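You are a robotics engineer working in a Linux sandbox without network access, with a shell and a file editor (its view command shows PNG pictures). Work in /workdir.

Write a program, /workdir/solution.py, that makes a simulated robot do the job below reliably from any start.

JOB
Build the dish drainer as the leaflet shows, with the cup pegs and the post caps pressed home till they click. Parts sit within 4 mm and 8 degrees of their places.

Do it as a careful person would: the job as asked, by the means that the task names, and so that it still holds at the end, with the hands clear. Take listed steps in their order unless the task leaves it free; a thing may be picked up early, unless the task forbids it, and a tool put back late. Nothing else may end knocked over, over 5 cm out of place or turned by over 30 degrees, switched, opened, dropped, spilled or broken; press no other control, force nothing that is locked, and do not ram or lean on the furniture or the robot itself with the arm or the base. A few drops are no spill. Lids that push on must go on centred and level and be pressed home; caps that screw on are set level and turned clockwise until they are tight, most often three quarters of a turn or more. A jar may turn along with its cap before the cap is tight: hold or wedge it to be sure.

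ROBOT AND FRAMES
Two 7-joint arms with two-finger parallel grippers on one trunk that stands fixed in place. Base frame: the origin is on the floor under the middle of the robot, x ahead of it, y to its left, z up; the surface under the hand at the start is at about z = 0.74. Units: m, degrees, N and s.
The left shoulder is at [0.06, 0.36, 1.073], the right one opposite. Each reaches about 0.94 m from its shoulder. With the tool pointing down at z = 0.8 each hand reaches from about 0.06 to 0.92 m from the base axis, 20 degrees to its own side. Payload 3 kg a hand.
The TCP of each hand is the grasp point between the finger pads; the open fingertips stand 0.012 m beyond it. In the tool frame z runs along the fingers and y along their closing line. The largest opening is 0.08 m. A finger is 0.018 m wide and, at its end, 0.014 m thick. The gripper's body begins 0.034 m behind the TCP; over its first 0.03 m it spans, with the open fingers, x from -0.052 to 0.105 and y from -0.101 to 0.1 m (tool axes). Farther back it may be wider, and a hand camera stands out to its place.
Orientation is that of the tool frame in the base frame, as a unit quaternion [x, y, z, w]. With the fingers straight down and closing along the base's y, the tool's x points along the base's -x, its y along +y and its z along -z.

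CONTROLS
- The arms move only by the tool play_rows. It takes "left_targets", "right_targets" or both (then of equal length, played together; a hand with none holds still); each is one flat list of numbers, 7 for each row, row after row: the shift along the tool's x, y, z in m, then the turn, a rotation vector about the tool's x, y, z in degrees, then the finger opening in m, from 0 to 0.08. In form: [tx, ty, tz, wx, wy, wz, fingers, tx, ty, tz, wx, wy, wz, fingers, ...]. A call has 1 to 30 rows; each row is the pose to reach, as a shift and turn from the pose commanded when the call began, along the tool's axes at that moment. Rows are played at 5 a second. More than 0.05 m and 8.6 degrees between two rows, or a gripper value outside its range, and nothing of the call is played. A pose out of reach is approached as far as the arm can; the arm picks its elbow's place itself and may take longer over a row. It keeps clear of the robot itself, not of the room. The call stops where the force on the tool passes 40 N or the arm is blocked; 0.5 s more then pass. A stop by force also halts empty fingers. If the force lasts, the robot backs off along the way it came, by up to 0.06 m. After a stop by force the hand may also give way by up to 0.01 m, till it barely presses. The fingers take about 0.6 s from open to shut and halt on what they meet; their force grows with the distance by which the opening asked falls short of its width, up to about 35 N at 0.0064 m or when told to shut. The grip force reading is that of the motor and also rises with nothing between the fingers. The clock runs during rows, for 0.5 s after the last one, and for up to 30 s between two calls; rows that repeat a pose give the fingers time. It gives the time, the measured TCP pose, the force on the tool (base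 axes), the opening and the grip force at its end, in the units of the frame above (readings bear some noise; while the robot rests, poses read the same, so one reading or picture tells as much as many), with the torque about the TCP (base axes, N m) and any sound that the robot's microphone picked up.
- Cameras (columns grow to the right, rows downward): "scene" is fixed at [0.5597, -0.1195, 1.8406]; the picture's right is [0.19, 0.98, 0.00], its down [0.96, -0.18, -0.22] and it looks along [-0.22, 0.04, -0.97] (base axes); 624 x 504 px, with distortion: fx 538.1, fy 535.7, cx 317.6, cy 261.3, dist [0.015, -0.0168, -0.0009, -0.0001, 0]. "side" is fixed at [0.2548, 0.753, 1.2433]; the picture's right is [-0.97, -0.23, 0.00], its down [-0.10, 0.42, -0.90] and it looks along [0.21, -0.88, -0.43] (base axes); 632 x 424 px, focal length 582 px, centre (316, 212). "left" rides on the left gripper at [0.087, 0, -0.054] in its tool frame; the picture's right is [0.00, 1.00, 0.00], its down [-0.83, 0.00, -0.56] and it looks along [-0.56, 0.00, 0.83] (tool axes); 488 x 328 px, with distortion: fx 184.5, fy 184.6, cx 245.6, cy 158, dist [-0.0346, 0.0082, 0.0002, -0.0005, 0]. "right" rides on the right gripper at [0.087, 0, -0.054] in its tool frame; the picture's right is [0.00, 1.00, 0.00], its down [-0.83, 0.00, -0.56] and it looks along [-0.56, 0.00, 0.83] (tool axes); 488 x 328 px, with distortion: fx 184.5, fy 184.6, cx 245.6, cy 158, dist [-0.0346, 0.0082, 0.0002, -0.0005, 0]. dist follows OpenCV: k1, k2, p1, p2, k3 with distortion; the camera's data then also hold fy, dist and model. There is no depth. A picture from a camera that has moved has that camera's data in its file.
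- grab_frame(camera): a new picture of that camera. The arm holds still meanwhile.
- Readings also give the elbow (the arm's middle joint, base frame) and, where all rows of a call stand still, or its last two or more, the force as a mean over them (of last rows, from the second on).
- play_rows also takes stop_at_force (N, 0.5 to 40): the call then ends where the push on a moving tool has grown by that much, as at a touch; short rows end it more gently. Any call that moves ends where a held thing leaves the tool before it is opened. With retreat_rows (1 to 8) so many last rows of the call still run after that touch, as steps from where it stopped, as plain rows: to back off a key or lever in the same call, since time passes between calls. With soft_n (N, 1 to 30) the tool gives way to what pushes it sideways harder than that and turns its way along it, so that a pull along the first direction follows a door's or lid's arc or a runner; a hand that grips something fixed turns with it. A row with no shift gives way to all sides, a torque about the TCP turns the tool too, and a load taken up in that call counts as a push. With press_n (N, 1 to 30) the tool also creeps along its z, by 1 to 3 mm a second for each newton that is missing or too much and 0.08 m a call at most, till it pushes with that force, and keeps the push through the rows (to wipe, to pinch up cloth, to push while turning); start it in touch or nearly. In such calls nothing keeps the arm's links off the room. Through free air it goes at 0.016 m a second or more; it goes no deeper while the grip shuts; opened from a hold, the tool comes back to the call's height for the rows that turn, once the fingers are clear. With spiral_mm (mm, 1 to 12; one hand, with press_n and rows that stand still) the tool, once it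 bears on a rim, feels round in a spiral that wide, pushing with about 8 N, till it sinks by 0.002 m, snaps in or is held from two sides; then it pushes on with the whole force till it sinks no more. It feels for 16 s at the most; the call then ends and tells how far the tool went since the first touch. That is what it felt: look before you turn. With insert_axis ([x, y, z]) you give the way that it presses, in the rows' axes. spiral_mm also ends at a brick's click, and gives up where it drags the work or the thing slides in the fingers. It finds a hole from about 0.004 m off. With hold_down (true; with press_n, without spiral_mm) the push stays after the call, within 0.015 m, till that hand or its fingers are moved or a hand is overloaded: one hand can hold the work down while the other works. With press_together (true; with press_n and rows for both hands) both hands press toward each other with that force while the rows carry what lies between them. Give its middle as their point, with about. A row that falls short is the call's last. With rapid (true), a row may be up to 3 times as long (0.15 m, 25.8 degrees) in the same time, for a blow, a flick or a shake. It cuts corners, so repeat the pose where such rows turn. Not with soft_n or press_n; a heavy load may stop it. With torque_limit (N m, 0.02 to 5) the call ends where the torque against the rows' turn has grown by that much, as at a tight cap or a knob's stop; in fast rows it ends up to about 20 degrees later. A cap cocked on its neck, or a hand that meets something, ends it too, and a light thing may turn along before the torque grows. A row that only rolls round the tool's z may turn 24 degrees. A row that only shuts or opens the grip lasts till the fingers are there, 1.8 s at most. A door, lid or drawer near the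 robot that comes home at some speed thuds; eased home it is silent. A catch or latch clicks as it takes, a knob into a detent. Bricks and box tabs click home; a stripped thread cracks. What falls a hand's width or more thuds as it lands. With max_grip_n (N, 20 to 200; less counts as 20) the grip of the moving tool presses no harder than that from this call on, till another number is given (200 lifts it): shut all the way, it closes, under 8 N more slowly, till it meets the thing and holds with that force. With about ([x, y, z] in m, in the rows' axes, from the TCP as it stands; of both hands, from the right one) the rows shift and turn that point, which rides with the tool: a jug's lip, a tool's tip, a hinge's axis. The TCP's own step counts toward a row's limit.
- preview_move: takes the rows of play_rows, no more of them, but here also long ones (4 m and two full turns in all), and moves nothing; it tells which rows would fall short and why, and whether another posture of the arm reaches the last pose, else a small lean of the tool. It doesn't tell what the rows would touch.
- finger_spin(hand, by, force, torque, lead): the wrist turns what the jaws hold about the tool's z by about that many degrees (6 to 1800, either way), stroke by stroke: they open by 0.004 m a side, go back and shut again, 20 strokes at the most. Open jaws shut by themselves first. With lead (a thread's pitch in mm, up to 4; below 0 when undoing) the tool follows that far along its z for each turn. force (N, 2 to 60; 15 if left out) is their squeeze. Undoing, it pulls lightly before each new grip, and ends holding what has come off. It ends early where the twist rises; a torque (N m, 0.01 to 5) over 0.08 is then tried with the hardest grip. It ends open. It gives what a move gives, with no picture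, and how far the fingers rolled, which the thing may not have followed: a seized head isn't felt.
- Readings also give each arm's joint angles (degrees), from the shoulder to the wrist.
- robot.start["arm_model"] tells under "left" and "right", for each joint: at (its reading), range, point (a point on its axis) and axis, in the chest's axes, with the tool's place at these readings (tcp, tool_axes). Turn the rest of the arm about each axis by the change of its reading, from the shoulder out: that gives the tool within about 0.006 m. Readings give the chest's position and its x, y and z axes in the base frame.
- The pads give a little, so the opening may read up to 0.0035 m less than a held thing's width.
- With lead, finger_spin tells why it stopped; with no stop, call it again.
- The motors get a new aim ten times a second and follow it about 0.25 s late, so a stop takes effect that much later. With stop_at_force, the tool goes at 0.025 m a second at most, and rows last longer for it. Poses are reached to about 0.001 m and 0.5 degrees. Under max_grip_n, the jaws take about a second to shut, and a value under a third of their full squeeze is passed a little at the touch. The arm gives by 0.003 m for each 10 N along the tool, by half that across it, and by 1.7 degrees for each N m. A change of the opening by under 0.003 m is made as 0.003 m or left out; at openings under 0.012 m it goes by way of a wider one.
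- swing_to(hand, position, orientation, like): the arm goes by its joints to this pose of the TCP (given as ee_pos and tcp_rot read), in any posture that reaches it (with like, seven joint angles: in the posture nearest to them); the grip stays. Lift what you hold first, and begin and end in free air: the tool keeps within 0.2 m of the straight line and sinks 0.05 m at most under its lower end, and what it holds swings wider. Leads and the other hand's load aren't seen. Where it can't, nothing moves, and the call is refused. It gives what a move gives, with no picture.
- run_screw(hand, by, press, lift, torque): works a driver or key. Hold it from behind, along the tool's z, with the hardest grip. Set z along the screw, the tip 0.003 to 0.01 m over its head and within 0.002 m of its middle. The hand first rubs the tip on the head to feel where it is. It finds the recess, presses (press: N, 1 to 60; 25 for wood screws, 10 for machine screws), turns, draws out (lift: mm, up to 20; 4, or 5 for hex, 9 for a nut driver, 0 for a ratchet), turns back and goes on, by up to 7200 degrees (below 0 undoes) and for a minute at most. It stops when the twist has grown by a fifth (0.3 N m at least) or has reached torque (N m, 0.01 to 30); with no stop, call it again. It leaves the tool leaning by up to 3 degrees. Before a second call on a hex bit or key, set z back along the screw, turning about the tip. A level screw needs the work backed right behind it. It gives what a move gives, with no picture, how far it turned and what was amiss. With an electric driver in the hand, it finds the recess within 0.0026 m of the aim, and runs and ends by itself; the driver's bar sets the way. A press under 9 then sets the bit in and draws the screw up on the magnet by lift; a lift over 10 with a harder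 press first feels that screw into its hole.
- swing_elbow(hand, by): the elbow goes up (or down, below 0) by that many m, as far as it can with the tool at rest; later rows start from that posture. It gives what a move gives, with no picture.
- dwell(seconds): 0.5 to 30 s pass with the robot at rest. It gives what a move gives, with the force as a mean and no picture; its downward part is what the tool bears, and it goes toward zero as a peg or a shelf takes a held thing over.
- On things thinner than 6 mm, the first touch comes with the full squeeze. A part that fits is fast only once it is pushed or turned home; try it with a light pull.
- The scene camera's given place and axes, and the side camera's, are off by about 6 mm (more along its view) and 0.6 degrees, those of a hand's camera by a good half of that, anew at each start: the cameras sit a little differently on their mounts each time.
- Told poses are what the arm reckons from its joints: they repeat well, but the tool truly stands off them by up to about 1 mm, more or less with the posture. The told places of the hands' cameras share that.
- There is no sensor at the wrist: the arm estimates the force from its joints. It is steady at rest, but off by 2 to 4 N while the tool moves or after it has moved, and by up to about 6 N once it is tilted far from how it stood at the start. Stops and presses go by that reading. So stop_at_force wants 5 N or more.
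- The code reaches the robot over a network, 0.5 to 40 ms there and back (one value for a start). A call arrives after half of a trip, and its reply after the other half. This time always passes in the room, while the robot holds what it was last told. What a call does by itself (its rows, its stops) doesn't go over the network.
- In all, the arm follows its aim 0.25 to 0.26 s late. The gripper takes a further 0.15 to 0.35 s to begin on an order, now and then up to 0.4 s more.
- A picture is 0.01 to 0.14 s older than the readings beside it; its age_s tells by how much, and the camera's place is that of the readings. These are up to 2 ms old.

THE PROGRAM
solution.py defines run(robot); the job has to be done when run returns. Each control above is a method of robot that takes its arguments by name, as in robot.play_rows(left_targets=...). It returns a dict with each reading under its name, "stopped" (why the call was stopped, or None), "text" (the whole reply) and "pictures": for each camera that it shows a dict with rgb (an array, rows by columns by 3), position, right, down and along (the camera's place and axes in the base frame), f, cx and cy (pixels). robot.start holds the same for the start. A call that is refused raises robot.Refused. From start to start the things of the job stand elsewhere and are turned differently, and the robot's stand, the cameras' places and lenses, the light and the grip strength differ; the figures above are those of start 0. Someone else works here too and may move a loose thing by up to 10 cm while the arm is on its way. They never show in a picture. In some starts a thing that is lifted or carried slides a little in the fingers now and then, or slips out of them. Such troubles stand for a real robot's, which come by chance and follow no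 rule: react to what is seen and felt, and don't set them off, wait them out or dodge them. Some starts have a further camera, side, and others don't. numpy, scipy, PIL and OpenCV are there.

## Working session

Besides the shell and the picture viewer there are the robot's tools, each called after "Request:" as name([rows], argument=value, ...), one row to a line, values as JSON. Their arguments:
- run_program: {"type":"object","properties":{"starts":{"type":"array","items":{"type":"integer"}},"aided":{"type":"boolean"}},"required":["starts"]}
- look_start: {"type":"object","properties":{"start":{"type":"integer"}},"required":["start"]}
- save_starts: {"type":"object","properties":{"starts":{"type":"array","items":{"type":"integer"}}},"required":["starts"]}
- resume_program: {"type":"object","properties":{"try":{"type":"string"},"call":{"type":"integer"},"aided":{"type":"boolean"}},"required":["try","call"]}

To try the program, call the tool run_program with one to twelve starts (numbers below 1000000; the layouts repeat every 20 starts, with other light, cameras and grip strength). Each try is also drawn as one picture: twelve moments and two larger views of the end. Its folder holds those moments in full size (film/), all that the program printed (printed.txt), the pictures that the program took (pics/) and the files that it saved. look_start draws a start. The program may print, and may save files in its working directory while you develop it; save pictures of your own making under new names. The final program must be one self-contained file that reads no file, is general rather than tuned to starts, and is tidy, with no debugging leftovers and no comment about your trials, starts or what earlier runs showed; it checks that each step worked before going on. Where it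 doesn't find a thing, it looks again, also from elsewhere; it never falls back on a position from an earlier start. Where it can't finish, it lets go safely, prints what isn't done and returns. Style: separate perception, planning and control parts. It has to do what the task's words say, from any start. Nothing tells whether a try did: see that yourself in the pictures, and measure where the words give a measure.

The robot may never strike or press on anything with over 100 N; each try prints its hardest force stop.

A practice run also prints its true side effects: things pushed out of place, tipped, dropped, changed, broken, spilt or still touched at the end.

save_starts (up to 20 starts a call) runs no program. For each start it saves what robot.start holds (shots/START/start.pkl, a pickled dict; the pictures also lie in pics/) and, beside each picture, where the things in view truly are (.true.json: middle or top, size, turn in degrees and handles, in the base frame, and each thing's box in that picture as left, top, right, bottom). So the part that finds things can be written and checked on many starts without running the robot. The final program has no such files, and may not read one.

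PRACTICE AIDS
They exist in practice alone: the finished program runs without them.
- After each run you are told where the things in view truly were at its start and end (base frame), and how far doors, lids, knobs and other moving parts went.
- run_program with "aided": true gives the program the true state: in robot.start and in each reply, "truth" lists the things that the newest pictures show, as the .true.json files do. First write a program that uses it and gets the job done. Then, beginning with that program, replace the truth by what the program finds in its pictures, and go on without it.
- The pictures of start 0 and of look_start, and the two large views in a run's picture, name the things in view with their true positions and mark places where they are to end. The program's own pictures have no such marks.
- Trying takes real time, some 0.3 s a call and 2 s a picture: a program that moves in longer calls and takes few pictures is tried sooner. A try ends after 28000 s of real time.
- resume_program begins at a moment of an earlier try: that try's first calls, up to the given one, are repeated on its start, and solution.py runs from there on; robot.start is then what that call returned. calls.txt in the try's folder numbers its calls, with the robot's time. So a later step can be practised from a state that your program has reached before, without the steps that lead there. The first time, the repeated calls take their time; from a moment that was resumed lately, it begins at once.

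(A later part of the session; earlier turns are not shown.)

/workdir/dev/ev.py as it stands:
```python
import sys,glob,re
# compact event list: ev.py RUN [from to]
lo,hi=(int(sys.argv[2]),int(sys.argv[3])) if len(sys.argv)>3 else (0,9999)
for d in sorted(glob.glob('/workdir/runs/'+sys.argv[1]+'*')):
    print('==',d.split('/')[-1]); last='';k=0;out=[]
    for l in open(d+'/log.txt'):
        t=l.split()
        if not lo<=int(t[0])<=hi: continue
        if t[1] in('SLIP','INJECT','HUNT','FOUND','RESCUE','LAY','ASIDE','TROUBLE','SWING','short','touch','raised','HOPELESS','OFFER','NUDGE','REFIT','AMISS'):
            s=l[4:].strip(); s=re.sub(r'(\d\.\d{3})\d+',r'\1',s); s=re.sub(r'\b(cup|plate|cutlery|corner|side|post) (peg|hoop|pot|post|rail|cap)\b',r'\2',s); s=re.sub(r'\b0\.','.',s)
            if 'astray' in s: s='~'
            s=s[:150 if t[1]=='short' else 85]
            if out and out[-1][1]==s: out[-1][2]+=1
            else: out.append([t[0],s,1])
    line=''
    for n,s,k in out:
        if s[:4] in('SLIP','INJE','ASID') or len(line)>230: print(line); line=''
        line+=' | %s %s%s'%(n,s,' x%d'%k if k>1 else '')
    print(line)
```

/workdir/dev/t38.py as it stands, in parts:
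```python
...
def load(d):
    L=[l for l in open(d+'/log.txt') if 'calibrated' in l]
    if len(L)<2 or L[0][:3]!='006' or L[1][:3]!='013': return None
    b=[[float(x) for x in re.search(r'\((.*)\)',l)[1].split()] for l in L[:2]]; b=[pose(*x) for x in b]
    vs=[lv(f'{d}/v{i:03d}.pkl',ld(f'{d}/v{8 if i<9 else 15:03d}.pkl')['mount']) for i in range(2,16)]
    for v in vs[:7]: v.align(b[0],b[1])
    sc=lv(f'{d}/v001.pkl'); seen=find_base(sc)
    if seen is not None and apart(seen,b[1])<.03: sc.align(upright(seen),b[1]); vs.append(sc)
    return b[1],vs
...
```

```bash
cd /workdir/dev; sed -n 320,600p p6_job.py; cat p7_debug.py
```

```text
        for radius in (0.008, 0):
            views.insert(0, arm.look())
            held = self.check_hold(arm, views[0])
            if shape is not RAIL and not self.track_base(views, radius, Thing(shape, arm.tool @ held).solids):
                self.refind_base(arm)
                return None
            arm.creep(goal(entry + 0.02) if radius else at_height(goal(0), arm.aim[2, 3]))
        return goal(0)

    def seat(self, arm, plan, index, feel):
        """Try once to bring the held part home."""
        shape = plan.part.shape
        handling, clicks = HANDLING[shape], arm.clicks
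        seated = self.line_up(arm, plan, index)
        if seated is None:
            return False
        home = seated[2, 3]
        arm.push(home - 0.012, 10 if handling.margin else 20)
        if feel and arm.tool[2, 3] > home + handling.entry / 2:
            arm.feel_round()
            arm.push(home - 0.012, 10 if handling.margin else 20)
        note(' seated', round((arm.tool[2, 3] - home) * 1e3, 1), arm.clicks - clicks, (arm.tool[:2, 3] - seated[:2, 3]) * 1e3)  # DEBUG
        if handling.margin is None:
            if arm.clicks == clicks and arm.tool[2, 3] < home + handling.entry / 2:
                if apart(arm.tool, seated) < 0.003:
                    arm.push(home - 0.02, 33)
                if arm.clicks == clicks and arm.tool[2, 3] < home + 0.001:
                    arm.origin = None
                    raise Trouble(f"a {shape.name} has turned in the fingers")
            return arm.clicks > clicks
        view = arm.look()
        error = difference(self.world.slot(shape, index) @ pose(yaw=plan.put.turn),
                           view.tool @ self.check_hold(arm, view))
        note(' error', error * [1e3, 1e3, 1e3, 1, 1, 1])  # DEBUG
        return error[2] < handling.margin and np.linalg.norm(error[:2]) < 0.005

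    def put(self, arm, plan, index):
        shape = plan.part.shape
        for attempt in range(4):
            if self.seat(arm, plan, index, attempt > 0):
                arm.release(plan.put.opening)
                arm.lift(shape.height - HANDLING[shape].height + 0.04)
                self.inspect(arm, shape, index)
                self.barred.clear()
                return
            arm.lift(0.04, step=0.01)
        raise Trouble(f"a {shape.name} does not go home")

    def inspect(self, arm, shape, index):
        """Measure how the fitted part sits, against the base in the same pictures."""
        world, solids = self.world, self.world.solids()
        views = [arm.look()]
        arm.lift(0.09)
        views.append(arm.look())
        if shape is not RAIL:
            self.track_base(views, 0)
        slot = world.slot(shape, index)
        model = shape.sunk(0.019) if shape in IN_RACK else shape
        found = fit(views, model, slot, SEATED, solids, 0.002, leanings(shape), 0.01)
        error = difference(slot @ pose(z=shape.height / 2), found.pose @ pose(z=shape.height / 2))  # DEBUG
        note(' check', found, error * [1e3, 1e3, 1e3, 1, 1, 1])  # DEBUG
        if HANDLING[shape].margin and not (found.support > 0.45 and sits_at(shape, found.pose, slot)):
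            raise Missed(shape, slot[:3, 3])
        world.fitted(shape, index, found.pose)

    def set_down(self, arm, goal, opening, into_holes):
        """Lower the load till it rests, let go and rise clear of it."""
        height, rest = arm.load.shape.height, goal[2, 3]
        there = self.hover(arm, shifted(goal, z=0.05)) and arm.creep(shifted(goal, z=0.03))
        if there:
            arm.push(rest - 0.002, 6)
            if into_holes and arm.tool[2, 3] > rest + 0.006:
                arm.feel_round()
                arm.push(rest - 0.002, 6)
        if not there or arm.tool[2, 3] > rest + (0.006 if into_holes else 0.03):
            arm.origin = None
            self.bar(arm, goal)
        arm.release(opening)
        arm.look()  # DEBUG
        arm.lift(height + 0.03, step=0.015)

    def lay_down(self, arm):
        """Let go of the load in its rack or else at a free place, where it is to be looked for again."""
        load, goal = arm.load, arm.origin
        if goal is None:
            goal = plan_laying_down(self.world, arm.side, load, arm.width, self.barred)
        if goal is None:
            raise Trouble(f"there is no room to lay a {load.shape.name} down")
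        note('LAY', load.shape.name, goal, tool_angles(arm.side, goal), round(tilt(goal @ load.pose)))  # DEBUG
        self.set_down(arm, goal, arm.width + 0.016, goal is arm.origin)
        self.missed.append((load.shape, carry(goal, load.middle)))

    # -- the steps

    def set_aside(self, plan, place):
        note('ASIDE', plan.part.shape.name, 0, plan.side, plan.part.pose, place, plan.take, plan.put)  # DEBUG
        arm, part = self.take_over(plan.side), plan.part
        if part.seat in self.world.built:
            del self.world.built[part.seat]
            self.world.loose.append(part)
        self.take(arm, plan)
        goal = place @ pose(yaw=plan.put.turn) @ inverse(arm.load.pose)
        self.set_down(arm, goal, plan.put.opening, part.shape in IN_RACK)
        self.world.loose.append(Thing(part.shape, place))

    def check_base(self, arm):
        x, y = self.world.base[:2, 3]
        if not self.track_base([self.view_from(arm, x - 0.05, y + dy, 0.27) for dy in (-0.06, 0.06)], 0.008):
            self.refind_base(arm)

    def install(self, plan, index):
        note('INSTALL', plan.part.shape.name, index, plan.side, round(plan.cost, 1), plan.part.pose, 'lean', round(tool_angles('left', plan.grip)[1]), plan.take, plan.put)  # DEBUG
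        arm = self.take_over(plan.side)
        if plan.part.shape is RAIL:
            self.check_base(arm)
        self.take(arm, plan)
        self.put(arm, plan, index)

    def hand_over(self, giver, index):
        """Hold the load upright for the other hand, which takes it from above and fits it."""
        world, shape, taker = self.world, giver.load.shape, self.arms[OTHER[giver.side]]
        goal = offer(giver.side, inverse(giver.load.pose))
        self.hover(giver, aimed(0.38, 0.08 * SIDES[giver.side], goal[2, 3], tool_angles(giver.side, goal)[0]))
        giver.raise_elbow()
        if not self.hover(giver, goal):
            raise Trouble(f"a {shape.name} could not be handed over")
        note('OFFER', giver.side, np.round(giver.joints))  # DEBUG
        world.hands = [Thing(hand_shape(giver.width, 0.008), giver.tool)]
        part = Thing(shape, giver.tool @ giver.load.pose)
        plan = plan_move(world, [part], world.slot(shape, index), self.barred, [taker.side])
        if plan is None:
            raise Trouble(f"a {shape.name} could not be handed over")
        note('INSTALL', shape.name, index, plan.side, round(plan.cost, 1), plan.part.pose, 'lean', round(tool_angles('left', plan.grip)[1]), plan.take, plan.put)  # DEBUG
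        if shape is RAIL:
            self.check_base(taker)
        self.take(taker, plan, giver)
        world.hands = []
        taker.lift(0.05)
        self.park(giver)
        self.put(taker, plan, index)

    def nudge(self, part, stroke):
        """Shift a part with the shut fingertips; it is then looked for again."""
        note('NUDGE', part.shape.name, stroke.side, stroke.start, tool_angles(stroke.side, stroke.start), stroke.shift * 100, stroke.on_top)  # DEBUG
        arm, start = self.take_over(stroke.side), stroke.start
        arm.opening = 0.0
        self.barred.append((arm.side, start))
        if self.hover(arm, shifted(start, z=0.08)) and arm.creep(shifted(start, z=0.02)):
            arm.push(start[2, 3] - 0.005 * stroke.on_top, 6)
            arm.look()  # DEBUG
            down, end = arm.tool[2, 3] < start[2, 3] + 0.004, shifted(arm.aim, *stroke.shift)
            if down and stroke.on_top:
                arm.bear_down([arm.aim] * 4 + path(arm.side, [arm.aim, end], 0.01) + [end], 7)
            elif down:
                arm.move(end, step=0.005, stop_at_force=10)
            arm.look()  # DEBUG
            arm.lift(0.04, step=0.01)
        self.world.loose.remove(part)
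        raise Missed(part.shape, part.middle + stroke.shift / 2)

    def retrieve(self, part, index):
        """Get at a part that lies badly, and fit it if its place is given; or clear the way for that.

        Built parts are taken out of the way only if nothing else helps.
        """
        world = self.world
        target = None if index is None else world.slot(part.shape, index)
        choices = grasps(part, takers_for(world, part, target, self.barred))
        grasp, move = plan_unblocking(world, part, choices, self.barred)
        lies_flat = part.fallen or part.shape in (RAIL, CAP)
        if grasp is None and lies_flat and (stroke := plan_nudge(world, part, choices, self.barred)):
            self.nudge(part, stroke)
        if grasp is None:
            grasp, move = plan_unblocking(world.loosened(), part, choices, self.barred)
        if grasp is None and self.barred:
            self.barred.clear()
            return
        if grasp is None:
            part.hopeless = True
            note('HOPELESS', part.shape.name, part.middle)  # DEBUG
            if _CFG.get('most'): raise Stuck('hopeless')  # DEBUG
            raise Missed(part.shape, part.middle)
        note('RESCUE', part.shape.name, index, grasp.side, round(grasp.cost, 1), grasp.handed, 'skew', grasp.skew, [b.shape.name for b in grasp.blockers], grasp.grip[:3, 3] * 1e3, tool_angles(grasp.side, part.pose @ grasp.grip), grasp.opening)  # DEBUG
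        if move:
            part.trapped = True
            self.set_aside(*move)
            return
        arm = self.take_over(grasp.side)
        self.pick_up(arm, grasp)
        if grasp.handed:
            self.hand_over(arm, index)
        else:
            self.lay_down(arm)

    def step(self, shape):
        """Do the next thing toward fitting a part of this shape."""
        world = self.world
        index = world.open_slots(shape)[0]
        parts = [part for part in world.parts(shape) if world.on_base(part.pose)] or world.parts(shape)
        target = world.slot(shape, index)
        if self.missed:
            self.hunt(*self.missed.pop())
        elif strays := world.strays(shape):
            self.retrieve(strays[0], index if strays[0].shape is shape else None)
        elif not parts:
            self.hunt(shape, world.base[:3, 3])
        elif move := plan_clearing(world):
            self.set_aside(*move)
        elif plan := plan_move(world, parts, target, self.barred):
            self.install(plan, index)
        elif move := plan_relay(world, parts[0], target):
            self.set_aside(*move)
        else:
            self.retrieve(parts[0], index)

    def withdraw(self):
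        """Bring both hands clear, and empty; a hand without a load goes first."""
        for arm in sorted(self.arms.values(), key=lambda arm: (arm.load is not None, tilt(arm.aim @ DOWN))):
            for _ in range(4):
                try:
                    if arm.load:
                        self.lay_down(arm)
                    self.park(arm)
                    break
                except Trouble as trouble:
                    self.record(trouble)
            if self.world:
                self.world.hands = []

    def record(self, trouble):
        note('TROUBLE', trouble)  # DEBUG
        if isinstance(trouble, Missed):
            self.missed.append((trouble.shape, trouble.point))

    def undone(self):
        """How many parts of each shape are still to be fitted, in the leaflet's order."""
        counts = {shape: len(self.world.open_slots(shape) if self.world else ON_BASE[shape]) for shape in ORDER}
        return {shape: count for shape, count in counts.items() if count}

    def build(self):
        self.survey()
        for _ in range(MOST_STEPS):
            if not self.undone():
                return
            try:
                self.step(next(iter(self.undone())))
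            except Trouble as trouble:
                self.record(trouble)
                self.withdraw()
        raise Stuck("too many steps went wrong")


def run(robot):
    job = Job(robot)
    try:
        job.build()
    except SystemExit: return  # DEBUG
    except (Trouble, Stuck) as reason:
        print(f"Gave up: {reason}.")
        print("Not fitted:", ", ".join(f"{count} x {shape.name}" for shape, count in job.undone().items()))
    job.withdraw()


import pickle, time  # DEBUG
_LAST = {}  # DEBUG
_CFG = dict()  # DEBUG
_N = [0]  # DEBUG
def _fmt(a):  # DEBUG
    if isinstance(a, Fit): return '%s|%.2f,%d' % (_fmt(a.pose), a.support, a.count)  # DEBUG
    if isinstance(a, Stand): return '[%.1f t%d o%.0f]' % (a.cost, a.turn, a.opening * 1e3)  # DEBUG
    if isinstance(a, np.ndarray) and a.shape == (4, 4): return '(%.4f %.4f %.4f %.1f)' % (*a[:3, 3], heading(a))  # DEBUG
    if isinstance(a, np.ndarray): return '[' + ' '.join('%.3g' % round(x, 4 if np.abs(a).max() < .1 else 2) for x in a.ravel()) + ']'  # DEBUG
    if isinstance(a, list): return '[' + ' '.join(map(_fmt, a)) + ']'  # DEBUG
    return str(a)  # DEBUG
def note(*a):  # DEBUG
    line = '%03d ' % _N[0] + ' '.join(map(_fmt, a))  # DEBUG
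    if globals().get('_OFFLINE'): print(line)  # DEBUG
    else: open('log.txt', 'a').write(line + '\n')  # DEBUG
def keep(reply, cam, arm):  # DEBUG
    _N[0] += 1; picture = reply['pictures'][cam]  # DEBUG
    p = {k: v for k, v in picture.items() if k != 'rgb'}; p['png'] = cv2.imencode('.png', picture['rgb'])[1]  # DEBUG
    p['truth'] = reply.get('truth'); _LAST['truth'] = _LAST.get('truth', [])[-4:] + [p['truth'] or []]; p['time'] = _LAST.get('time')  # DEBUG
    if arm: p.update(w=arm.width, mount=arm.mount, side=arm.side)  # DEBUG
    pickle.dump(p, open('v%03d.pkl' % _N[0], 'wb'))  # DEBUG
def dump(name, w):  # DEBUG
    pickle.dump(dict(base=w.base, racks=[r.pose for r in w.racks], loose=[(p.shape.name, p.pose) for p in w.loose], built=[(s.name, i) for (s, i), p in w.built.items() if p[2, 3] > 0], holes={s.name: h for s, h in w.holes.items()}, table=w.table, bench=w.bench, clutter=w.clutter, leaflet=w.leaflet), open(name + '.pkl', 'wb'))  # DEBUG
def debug_hold(view, shape, held, tag):  # DEBUG
    pickle.dump((shape.name, held, tag), open('h%03d.pkl' % _N[0], 'wb'))  # DEBUG
_RNG = []  # DEBUG
def debug_arm_drop(arm, part, giver):  # DEBUG
    shape = part.shape; _LAST['part'] = part  # DEBUG
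    if not _RNG: _RNG.append(np.random.default_rng(int(abs(arm.robot.start['pictures']['scene']['position'][0]) * 1e4) + _CFG.get('seed', 0)))  # DEBUG
    arm.fuse = None  # DEBUG
    if not giver and _RNG[0].random() < _CFG.get(shape.name.split()[1], 0) and _LAST.get('n', 0) < _CFG.get('most', 99) and _N[0] > 25: arm.fuse = _RNG[0].uniform(0.06, _CFG.get('far', 0.6))  # DEBUG
def debug_drop(arm, poses, options):  # DEBUG
    if not arm.load or getattr(arm, 'fuse', None) is None: return  # DEBUG
    last = arm.aim  # DEBUG
    for k, p in enumerate(poses):  # DEBUG
        arm.fuse -= np.linalg.norm(p[:3, 3] - last[:3, 3]); last = p  # DEBUG
        if arm.fuse < 0 or (options and k == 4):  # DEBUG
            rows = np.array(list(arm.rows(poses[:k + 3]).values())[0]).reshape(-1, 7); rows[k:, 6] = arm.width + 0.012  # DEBUG
            arm.read(arm.robot.play_rows(**{arm.side + '_targets': rows.ravel().tolist()}))  # DEBUG
            shape, arm.aim, arm.load, arm.fuse, arm.origin = arm.load.shape, arm.tool, None, None, None; _LAST['n'] = _LAST.get('n', 0) + 1  # DEBUG
            note('INJECT', p); raise Missed(shape, arm.tool[:3, 3])  # DEBUG
def debug_truth(part):  # DEBUG
    ts = [t for ts in _LAST.get('truth', []) for t in ts if t['name'] == part.shape.name]  # DEBUG
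    t = min(ts, key=lambda t: np.linalg.norm(part.middle - t['centre']), default=None)  # DEBUG
    return t and 'true %s %s' % (_fmt((part.middle - t['centre']) * 1e3), t.get('tilt'))  # DEBUG
```

```bash
cd /workdir; cat dev/build.py; cat dev/t38.py; cat dev/brief.py; cat dev/e.sh; for f in runs/0[2-3]*/log.txt; do awk -v f=$f '/stray/{if($0 ~ /True True/ && !(seen==$1)){s=$0; seen=$1}} /FOUND/{print f, s, "||", $0}' $f; done | sed 's/runs\///; s/\/log.txt//' | awk '{$2=""; print}' | cut -c1-150 | tail -70
```

```text
import glob,sys,re
s=''.join(open(f).read() for f in sorted(glob.glob('/workdir/dev/p[0-9]_*.py')))
if 'final' in sys.argv:
    s=''.join(l for l in s.splitlines(True) if not l.rstrip().endswith('# DEBUG')).rstrip()+'\n'
s=s.replace('_CFG = dict()','_CFG = dict(%s)'%', '.join(a for a in sys.argv[1:] if '=' in a))
compile(s,'solution.py','exec')
open('/workdir/solution.py','w').write(s); print(len(s.splitlines()),'lines')
from lib import *
import re,collections
note=lambda *a:None
import lib; lib.note=note
def load(d):
    L=[l for l in open(d+'/log.txt') if 'calibrated' in l]
    if len(L)<2 or L[0][:3]!='006' or L[1][:3]!='013': return None
    b=[[float(x) for x in re.search(r'\((.*)\)',l)[1].split()] for l in L[:2]]; b=[pose(*x) for x in b]
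    vs=[lv(f'{d}/v{i:03d}.pkl',ld(f'{d}/v{8 if i<9 else 15:03d}.pkl')['mount']) for i in range(2,16)]
    for v in vs[:7]: v.align(b[0],b[1])
    sc=lv(f'{d}/v001.pkl'); seen=find_base(sc)
    if seen is not None and apart(seen,b[1])<.03: sc.align(upright(seen),b[1]); vs.append(sc)
    return b[1],vs
def truths():
    T=collections.defaultdict(lambda:collections.defaultdict(list))
    for f in glob.glob('/workdir/runs/0[23]*/world.pkl'):
        k=int(f.split('start')[1].split('/')[0])%20
        for n,p in ld(f)['loose']: T[k][n].append(p[:2,3])
    R={}
    for k in T:
        for n,c in (('post cap',4),('side rail',2),('cutlery pot',2)):
            P=np.array(T[k][n]); out=[]
            for _ in range(c):
                if not len(P): break
                D=np.linalg.norm(P[:,None]-P,axis=2)<.01; i=D.sum(1).argmax(); out.append(P[D[i]].mean(0)); P=P[~D[i]]
            R[k,n]=np.array(out)
    return R
if __name__=='__main__':
    R=truths()
    for d in sorted(x for a in sys.argv[1:] for x in glob.glob('/workdir/runs/'+a)):
        r=load(d)
        if r is None: print(d,'skip'); continue
        base,vs=r; k=int(d.split('start')[1])%20; w=World(base); w.table,_=map_table(vs,base); w.find_leaflet(vs); w.find_racks(vs,.6)
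        s='%s sc%d lf%d racks%d'%(d[14:],len(vs)-14,len(w.leaflet)>0,len(w.racks))
        for sh in (POT,RAIL,CAP):
            fs=[f for f in w.candidates(vs,sh) if w.on_table(f.pose[None,:3,3])[0]]; T=R[k,sh.name]
            good=[max([f.support for f in fs if np.linalg.norm(f.pose[:2,3]-t)<.008],default=0) for t in T]
            w.loose+=[Thing(sh,f.pose) for t in T for f in [f for f in fs if np.linalg.norm(f.pose[:2,3]-t)<.008][:1]]
            bad=max([f for f in fs if not Thing(sh,f.pose).overlaps(w.things())],key=lambda f:f.support,default=None)
            s+=' | %s %.2f/%.2f'%(sh.name[-3:],min(good),bad.support if bad else 0)+(' '+str(np.round(bad.pose[:2,3],2)) if bad and bad.support>min(.6,min(good)) else '')
        print(s,flush=True)
import sys,re,glob
def vec(l,k=0): return [float(x) for x in re.findall(r'\[([^\[\]]*)\]',l)[k].split()]
args=[a for a in sys.argv[1:] if a!='all']
for d in [x for a in args for x in sorted(glob.glob('/workdir/runs/'+a+'*'))]:
    print('==',d.split('/')[-1], open(d+'/printed.txt').read().strip()[-300:] if glob.glob(d+'/printed.txt') else '')
    out=[['',False]]
    def add(s,bad=False): out[-1][0]+=' '+s; out[-1][1]|=bad
    for l in open(d+'/log.txt'):
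        t=l.split()
        if t[1] in('INSTALL','ASIDE'): out.append(['%s %s %s%s %s'%(t[0],t[1][0],t[3],t[4] if t[1][0]=='I' else '',t[5][0]+(' c'+t[6] if t[1][0]=='I' else '')),t[1][0]=='A' or float(t[6])>6])
        elif t[1]=='hold':
            v=vec(l)
            big=max(abs(v[0]),abs(v[1]))>1.2 or abs(v[2])>2.5 or max(map(abs,v[3:]))>1.5 or float(t[-1])<.45
            if big: add('<%s w%s %s |%s>'%(t[0],t[2],' '.join('%.1f'%x for x in v),t[-1]),True)
        elif t[1]=='seated': add('s%s,%s'%(t[2],t[3]),abs(float(t[2]))>2.6 or out[-1][0].count(' s')>1)
        elif t[1] in('high','low','base'):
            s=min(map(float,re.findall(r'\|([\d.]+),',l)))
            if s<.62: add('%s:%s%.2f'%(t[0],t[1],s),True)
        elif t[1]=='TROUBLE' or t[1].isupper(): add(l.strip()[:110],True)
        elif t[1]=='short': add('short',True)
        elif t[1]=='!' and not re.search(r"\[(heard: snap)?\] (stopped in row \d+ \(\w+ hand\): F)? ?\(",l): add('!'+l[:3]+l[10:130].strip(),True)
        elif t[1]=='check':
            v=vec(l); s=float(l.split('|')[1].split(',')[0])
            if s<.6 or max(map(abs,v[:3]))>2: add('%s:check%.2f %s'%(t[0],s,v),True)
    print('\n'.join(s for s,b in out if b or 'all' in sys.argv))
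python3 /workdir/dev/ev.py "$@" | sed 's/| [0-9]* raised[^|]*//g; s/| [0-9]* ~ //g; s/| [0-9]* HUNT [a-z]* \[[^|]*/H/g; s/ \+/ /g'
025_start1  stray cutlery pot [0.52 -0.38 0.8] 0 0.81 648 True True || 108 FOUND cutlery pot [0.52 -0.38 0.8] 0 true [-0.94 1.06 0.75] 0
025_start1  stray cutlery pot [0.45 -0.38 0.8] 1 0.79 583 True True || 122 FOUND cutlery pot [0.45 -0.38 0.8] 1 true [-0.78 1.64 1.04] 0
025_start1  stray post cap [0.29 0.21 0.75] 1 0.95 276 True True || 188 FOUND post cap [0.29 0.21 0.75] 1 true [-69.6 140 0.29] 0
025_start11  stray plate hoop [0.6 -0.15 0.76] 93 0.9 729 True True || 046 FOUND plate hoop [0.6 -0.15 0.76] 93 true [0.75 -0.6 1.12] 92
025_start11  stray plate hoop [0.57 -0.59 0.79] 6 0.87 636 True True || 080 FOUND plate hoop [0.57 -0.59 0.79] 6 true [1.1 -0.79 0.78] 6
025_start14  stray plate hoop [0.49 -0.16 0.8] 1 0.8 631 True True || 042 FOUND plate hoop [0.49 -0.16 0.8] 1 true [1.62 0.04 1.06] 2
025_start14  stray cutlery pot [0.45 -0.4 0.8] 0 0.87 581 True True || 108 FOUND cutlery pot [0.45 -0.4 0.8] 0 true [1.02 -0.26 0.14] 0
025_start14  stray side rail [0.65 -0.3 0.75] 8 0.73 849 True True || 156 FOUND side rail [0.65 -0.3 0.76] 8 true [-0.24 -0.35 9.86] 0
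025_start5  stray plate hoop [0.52 -0.4 0.79] 3 0.86 635 True True || 038 FOUND plate hoop [0.52 -0.4 0.79] 3 true [-0.05 1.33 1.76] 3
025_start5  stray plate hoop [0.49 -0.09 0.8] 0 0.84 695 True True || 068 FOUND plate hoop [0.49 -0.09 0.8] 0 true [0.2 0.91 1.6] 0
025_start5  stray plate hoop [0.38 0.09 0.79] 0 0.81 697 True True || 083 FOUND plate hoop [0.38 0.09 0.79] 0 true [0.74 -0.49 2.74] 0
025_start5  stray side rail [0.51 -0.11 0.85] 3 0.67 872 True True || 210 FOUND side rail [0.51 -0.11 0.85] 3 true [-0.11 17.1 0.95] 1
025_start5  stray side rail [0.28 -0.02 0.75] 1 0.72 872 True True || 239 FOUND side rail [0.28 -0.02 0.75] 1 true [-0.6 1.15 4.66] 0
025_start9  stray plate hoop [0.53 -0.18 0.8] 0 0.87 634 True True || 058 FOUND plate hoop [0.53 -0.18 0.8] 0 true [-1.37 -0.87 0.29] 0
025_start9  stray cutlery pot [0.56 -0.37 0.8] 0 0.92 585 True True || 108 FOUND cutlery pot [0.56 -0.37 0.8] 0 true [-1.78 -0.86 -0.97] 0
026_start14  stray post cap [0.58 0.05 0.75] 1 0.86 276 True True || 163 FOUND post cap [0.59 0.05 0.75] 0 true [191 64.8 0] 0
026_start16  stray cup peg [0.37 -0 0.75] 93 0.72 460 True True || 067 FOUND cup peg [0.37 -0 0.75] 93 true [-92.9 -178 -42.2] 0
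026_start16  stray cup peg [0.31 0.08 0.75] 93 0.82 466 True True || 082 FOUND cup peg [0.31 0.08 0.75] 93 true [-152 -94.5 -42.7] 0
026_start16  stray cup peg [0.31 -0.09 0.76] 88 0.82 465 True True || 100 FOUND cup peg [0.31 -0.09 0.76] 88 true [-157 -261 -30] 0
026_start16  stray cup peg [0.47 -0.16 0.76] 93 0.78 427 True True || 118 FOUND cup peg [0.47 -0.16 0.76] 93 true [1.1 -332 -32.7] 0
026_start16  stray cup peg [0.47 -0.16 0.76] 93 0.71 428 True True || 131 FOUND cup peg [0.47 -0.16 0.76] 93 true [0.54 -332 -31.6] 0
026_start16  stray cup peg [0.47 -0.16 0.76] 93 0.74 425 True True || 144 FOUND cup peg [0.47 -0.16 0.76] 93 true [0.5 -333 -31.9] 0
026_start16  stray cup peg [0.47 -0.16 0.76] 93 0.75 427 True True || 157 FOUND cup peg [0.47 -0.16 0.76] 93 true [1.11 -333 -32.3] 0
026_start16  stray cup peg [0.47 -0.16 0.76] 93 0.76 427 True True || 170 FOUND cup peg [0.47 -0.16 0.76] 93 true [0.65 -333 -31.8] 0
026_start16  stray cup peg [0.3 0.09 0.75] 93 0.79 463 True True || 185 FOUND cup peg [0.3 0.09 0.75] 93 true [-166 -81.4 -41.9] 0
026_start16  stray cup peg [0.38 -0.12 0.75] 93 0.8 463 True True || 203 FOUND cup peg [0.38 -0.12 0.75] 93 true [-86.6 -294 -42.7] 0
026_start2  stray post cap [0.54 0.5 0.83] 107 0.6 242 True True || 269 FOUND post cap [0.54 0.5 0.83] 107 true [-31.8 485 -49.5] 0
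026_start7  stray cutlery pot [0.47 -0.29 0.78] 103 0.63 287 True True || 101 FOUND cutlery pot [0.47 -0.29 0.78] 103 true [3.69 -0.39 -0.8] 103
026_start7  stray corner post [0.35 -0.08 0.75] 91 0.82 684 True True || 127 FOUND corner post [0.35 -0.08 0.75] 91 true [1.91 0.08 0.94] 90
026_start7  stray corner post [0.33 0.22 0.75] 91 0.7 633 True True || 142 FOUND corner post [0.33 0.22 0.75] 91 true [0.41 0.52 0.6] 90
026_start7  stray corner post [0.26 0.12 0.75] 92 0.64 634 True True || 168 FOUND corner post [0.26 0.12 0.75] 92 true [-0.31 0.88 1.46] 90
026_start7  stray corner post [0.47 0.1 0.75] 90 0.65 684 True True || 202 FOUND corner post [0.47 0.1 0.75] 90 true [0.35 1 -0.03] 90
029_start0  stray cup peg [0.36 -0.12 0.75] 95 0.71 464 True True || 067 FOUND cup peg [0.36 -0.12 0.75] 95 true [-109 -339 -41.8] 0
029_start0  stray cup peg [0.36 -0.13 0.75] 93 0.76 463 True True || 079 FOUND cup peg [0.36 -0.13 0.75] 93 true [-108 -355 -43.2] 0
029_start0  stray cup peg [0.36 -0.15 0.75] 93 0.76 463 True True || 091 FOUND cup peg [0.36 -0.15 0.75] 93 true [-108 -372 -43.2] 0
029_start0  stray cup peg [0.36 -0.17 0.75] 93 0.71 463 True True || 103 FOUND cup peg [0.36 -0.17 0.75] 93 true [-108 -389 -41.4] 0
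029_start0  stray cup peg [0.36 -0.18 0.75] 92 0.72 463 True True || 115 FOUND cup peg [0.36 -0.18 0.75] 92 true [-108 -406 -43.6] 0
029_start0  stray side rail [0.33 0.03 0.75] 1 0.96 873 True True || 129 FOUND side rail [0.33 0.03 0.75] 0 true [0.29 -0.11 0] 0
029_start0  stray corner post [0.35 -0.01 0.75] 91 0.82 682 True True || 192 FOUND corner post [0.35 -0.01 0.75] 91 true [-1.24 -0.69 0.58] 90
029_start0  stray corner post [0.35 -0.03 0.75] 91 0.75 683 True True || 204 FOUND corner post [0.35 -0.03 0.75] 91 true [-1.32 0.46 0.44] 90
029_start0  stray corner post [0.35 -0.05 0.75] 92 0.79 684 True True || 216 FOUND corner post [0.35 -0.05 0.75] 92 true [-1.37 -1.22 0.95] 90
029_start12  stray cup peg [0.51 -0.16 0.76] 92 0.81 424 True True || 074 FOUND cup peg [0.51 -0.16 0.76] 92 true [48.2 -338 -31.9] 0
029_start17  stray plate hoop [0.34 -0.07 0.76] 103 0.84 700 True True || 058 FOUND plate hoop [0.34 -0.07 0.76] 103 true [1.21 -0.43 2.6] 101
029_start17  stray cup peg [0.37 0.03 0.75] 93 0.77 463 True True || 092 FOUND cup peg [0.37 0.03 0.75] 93 true [-98.9 -139 -41.6] 0
029_start17  stray cutlery pot [0.32 -0.55 0.79] 0 0.89 586 True True || 137 FOUND cutlery pot [0.32 -0.55 0.79] 0 true [-0.67 -1.79 0] 0
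029_start17  stray cutlery pot [0.54 -0.29 0.8] 0 0.92 587 True True || 151 FOUND cutlery pot [0.54 -0.29 0.8] 0 true [0.24 -1.07 0.74] 0
029_start17  stray corner post [0.44 0.01 0.82] 1 0.8 497 True True || 198 FOUND corner post [0.44 0.01 0.82] 1 true [-0.19 -0.41 0.07] 0
029_start17  stray side rail [0.59 -0.17 0.86] 1 0.97 598 True True || 215 FOUND side rail [0.59 -0.17 0.86] 1 true [0.68 -1.52 0.98] 0
029_start17  stray post cap [0.33 -0.1 0.75] 0 0.98 276 True True || 239 FOUND post cap [0.33 -0.1 0.75] 0 true [-32.7 -239 0] 0
029_start17  stray post cap [0.67 -0.02 0.78] 73 0.78 289 True True || 271 FOUND post cap [0.67 -0.02 0.78] 73 true [250 297 -98.2] 0
029_start18  stray plate hoop [0.61 -0.23 0.76] 83 0.89 717 True True || 049 FOUND plate hoop [0.61 -0.23 0.76] 83 true [0.12 -0.3 1.87] 82
029_start18  stray cup peg [0.43 0.11 0.76] 103 0.81 462 True True || 083 FOUND cup peg [0.43 0.11 0.76] 103 true [-135 -161 -34.8] 0
029_start18  stray cup peg [0.49 0.08 0.75] 93 0.83 464 True True || 122 FOUND cup peg [0.49 0.08 0.75] 93 true [0.34 0.81 1.05] 92
029_start18  stray cup peg [0.41 0.3 0.75] 92 0.83 467 True True || 142 FOUND cup peg [0.41 0.3 0.75] 92 true [0.54 0.27 1.43] 92
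029_start18  stray cup peg [0.46 0.36 0.75] 92 0.82 472 True True || 155 FOUND cup peg [0.46 0.36 0.75] 92 true [0.28 0.56 1.97] 92
029_start18  stray cutlery pot [0.46 -0.28 0.79] 0 0.7 578 True True || 188 FOUND cutlery pot [0.46 -0.28 0.79] 0 true [-0.45 -0.76 0] 0
029_start18  stray corner post [0.74 0.08 0.75] 92 0.6 664 True True || 225 FOUND corner post [0.74 0.08 0.75] 92 true [1.09 0.77 1.01] 90
029_start4  stray cup peg [0.39 0.06 0.75] 94 0.83 464 True True || 074 FOUND cup peg [0.39 0.06 0.75] 94 true [0.41 0.95 2.11] 92
029_start9  stray cup peg [0.51 -0.24 0.8] 28 0.78 427 True True || 092 FOUND cup peg [0.51 -0.24 0.8] 28 true [-10.4 -366 9.86] 0
029_start9  stray cup peg [0.45 0.04 0.75] 92 0.85 467 True True || 107 FOUND cup peg [0.45 0.04 0.75] 92 true [-70.5 -83.6 -43.7] 0
029_start9  stray cup peg [0.44 -0.28 0.76] 95 0.82 467 True True || 139 FOUND cup peg [0.44 -0.28 0.76] 95 true [-4 -0.28 0.57] 96
029_start9  stray corner post [0.61 -0.08 0.81] 0 0.81 498 True True || 198 FOUND corner post [0.61 -0.08 0.81] 0 true [-1.39 -0.87 -1.65] 0
029_start9  stray post cap [0.38 -0.12 0.75] 2 0.9 404 True True || 248 FOUND post cap [0.38 -0.12 0.75] 0 true [-2.26 -1.12 0] 0
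030_start20  stray plate hoop [0.54 -0.3 0.77] 91 0.93 725 True True || 036 FOUND plate hoop [0.54 -0.3 0.77] 91 None
030_start20  stray cup peg [0.48 -0.15 0.76] 93 0.7 437 True True || 100 FOUND cup peg [0.48 -0.15 0.76] 93 None
030_start22  stray cutlery pot [0.32 -0.42 0.79] 0 0.85 584 True True || 092 FOUND cutlery pot [0.32 -0.42 0.79] 0 None
030_start23  stray post cap [0.57 0.4 0.75] 1 0.99 276 True True || 183 FOUND post cap [0.57 0.4 0.75] 0 None
030_start24  stray cutlery pot [0.4 -0.46 0.79] 0 0.87 581 True True || 087 FOUND cutlery pot [0.4 -0.46 0.79] 0 None
030_start26  stray side rail [0.58 -0.1 0.8] 17 0.57 238 True True || 182 FOUND side rail [0.58 -0.1 0.8] 17 None
030_start27  stray post cap [0.31 0.1 0.75] 2 0.93 404 True True || 162 FOUND post cap [0.31 0.1 0.75] 0 None
```

```bash
cd /workdir; cat runs/02[6-9]*/log.txt runs/030*/log.txt | grep ' elbow ' | sed 's/.*\[//; s/\]//' | python3 -c "
import sys,numpy as np
a=np.array([[float(x) for x in l.split()] for l in sys.stdin])
print(a.shape)
for j in (2,4,5): print(j, np.histogram(np.abs(a[:,j]) if j!=5 else a[:,j],bins=np.arange(-60 if j==5 else 0,181,15)))
print(a[(np.abs(a[:,4])>70)|(a[:,5]<0)])
"; cat runs/03*/log.txt | grep ' rack ' | sed 's/.*|//' | cut -d, -f1 | sort | uniq -c; cat runs/03*/log.txt | grep ' rack ' | head -8
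```

```text
(1218, 7)
2 (array([436, 421, 270,  68,  21,   0,   0,   0,   0,   0,   2,   0]), array([  0,  15,  30,  45,  60,  75,  90, 105, 120, 135, 150, 165, 180]))
4 (array([996, 166,  40,   4,   3,   0,   0,   0,   0,   1,   5,   3]), array([  0,  15,  30,  45,  60,  75,  90, 105, 120, 135, 150, 165, 180]))
5 (array([  0,   9,   0,   0,   7,  17,  85, 181, 891,  25,   3,   0,   0,
         0,   0,   0]), array([-60, -45, -30, -15,   0,  15,  30,  45,  60,  75,  90, 105, 120,
       135, 150, 165, 180]))
[[-122.   12.  164.  138.  150.  -33. -129.]
 [-122.   13.  163.  138.  150.  -33. -129.]
 [  72.   29.  -30.  102.  162.  -33. -116.]
 [  72.   27.  -30.  102.  162.  -33. -116.]
 [  61.   16.  -21.  115.  148.  -33. -109.]
 [  42.    9.  -18.  119.  164.  -33. -139.]
 [  34.    8.  -12.  120.  165.  -33. -143.]
 [  33.    7.  -12.  121.  165.  -33. -143.]
 [  33.    7.  -11.  120.  165.  -33. -143.]]
      2 0.71
      1 0.72
      2 0.73
      2 0.74
      2 0.75
      1 0.76
      2 0.77
      1 0.78
      2 0.80
      3 0.81
      2 0.82
      5 0.83
      6 0.84
      5 0.85
      5 0.86
      4 0.87
      2 0.88
      1 0.89
015 rack (0.5174 -0.4193 0.7400 0.3)|0.87,1497 [0.53 0.52 0.87 0.86 0.38 0.39 0.32 0.29 0.29 0.29 0.3 0.28]
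015 rack (0.5013 0.2010 0.7400 0.1)|0.81,1733 [0.81 0.55 0.44 0.42 0.58 0.36 0.25 0.28 0.23 0.24 0.3 0.27]
015 rack (0.5164 -0.5686 0.7400 -179.7)|0.83,1508 [0.83 0.83 0.49 0.51 0.36 0.35 0.34 0.35 0.29 0.32 0.34 0.34]
015 rack (0.5000 0.0518 0.7400 0.0)|0.74,1730 [0.44 0.43 0.74 0.48 0.3 0.3 0.29 0.31 0.34 0.26 0.29 0.29]
015 rack (0.5160 -0.4720 0.7400 -180.0)|0.88,1463 [0.88 0.88 0.46 0.45 0.34 0.37 0.36 0.36 0.35 0.35 0.35 0.36]
015 rack (0.5018 0.1487 0.7400 0.1)|0.74,1739 [0.47 0.42 0.74 0.5 0.29 0.33 0.29 0.3 0.5 0.32 0.26 0.28]
015 rack (0.5654 -0.3690 0.7400 -179.9)|0.84,1602 [0.56 0.56 0.84 0.84 0.39 0.39 0.42 0.42 0.32 0.33 0.3 0.3]
015 rack (0.5506 0.2501 0.7400 0.3)|0.81,1793 [0.81 0.54 0.41 0.46 0.27 0.27 0.59 0.38 0.26 0.29 0.25 0.24]
```

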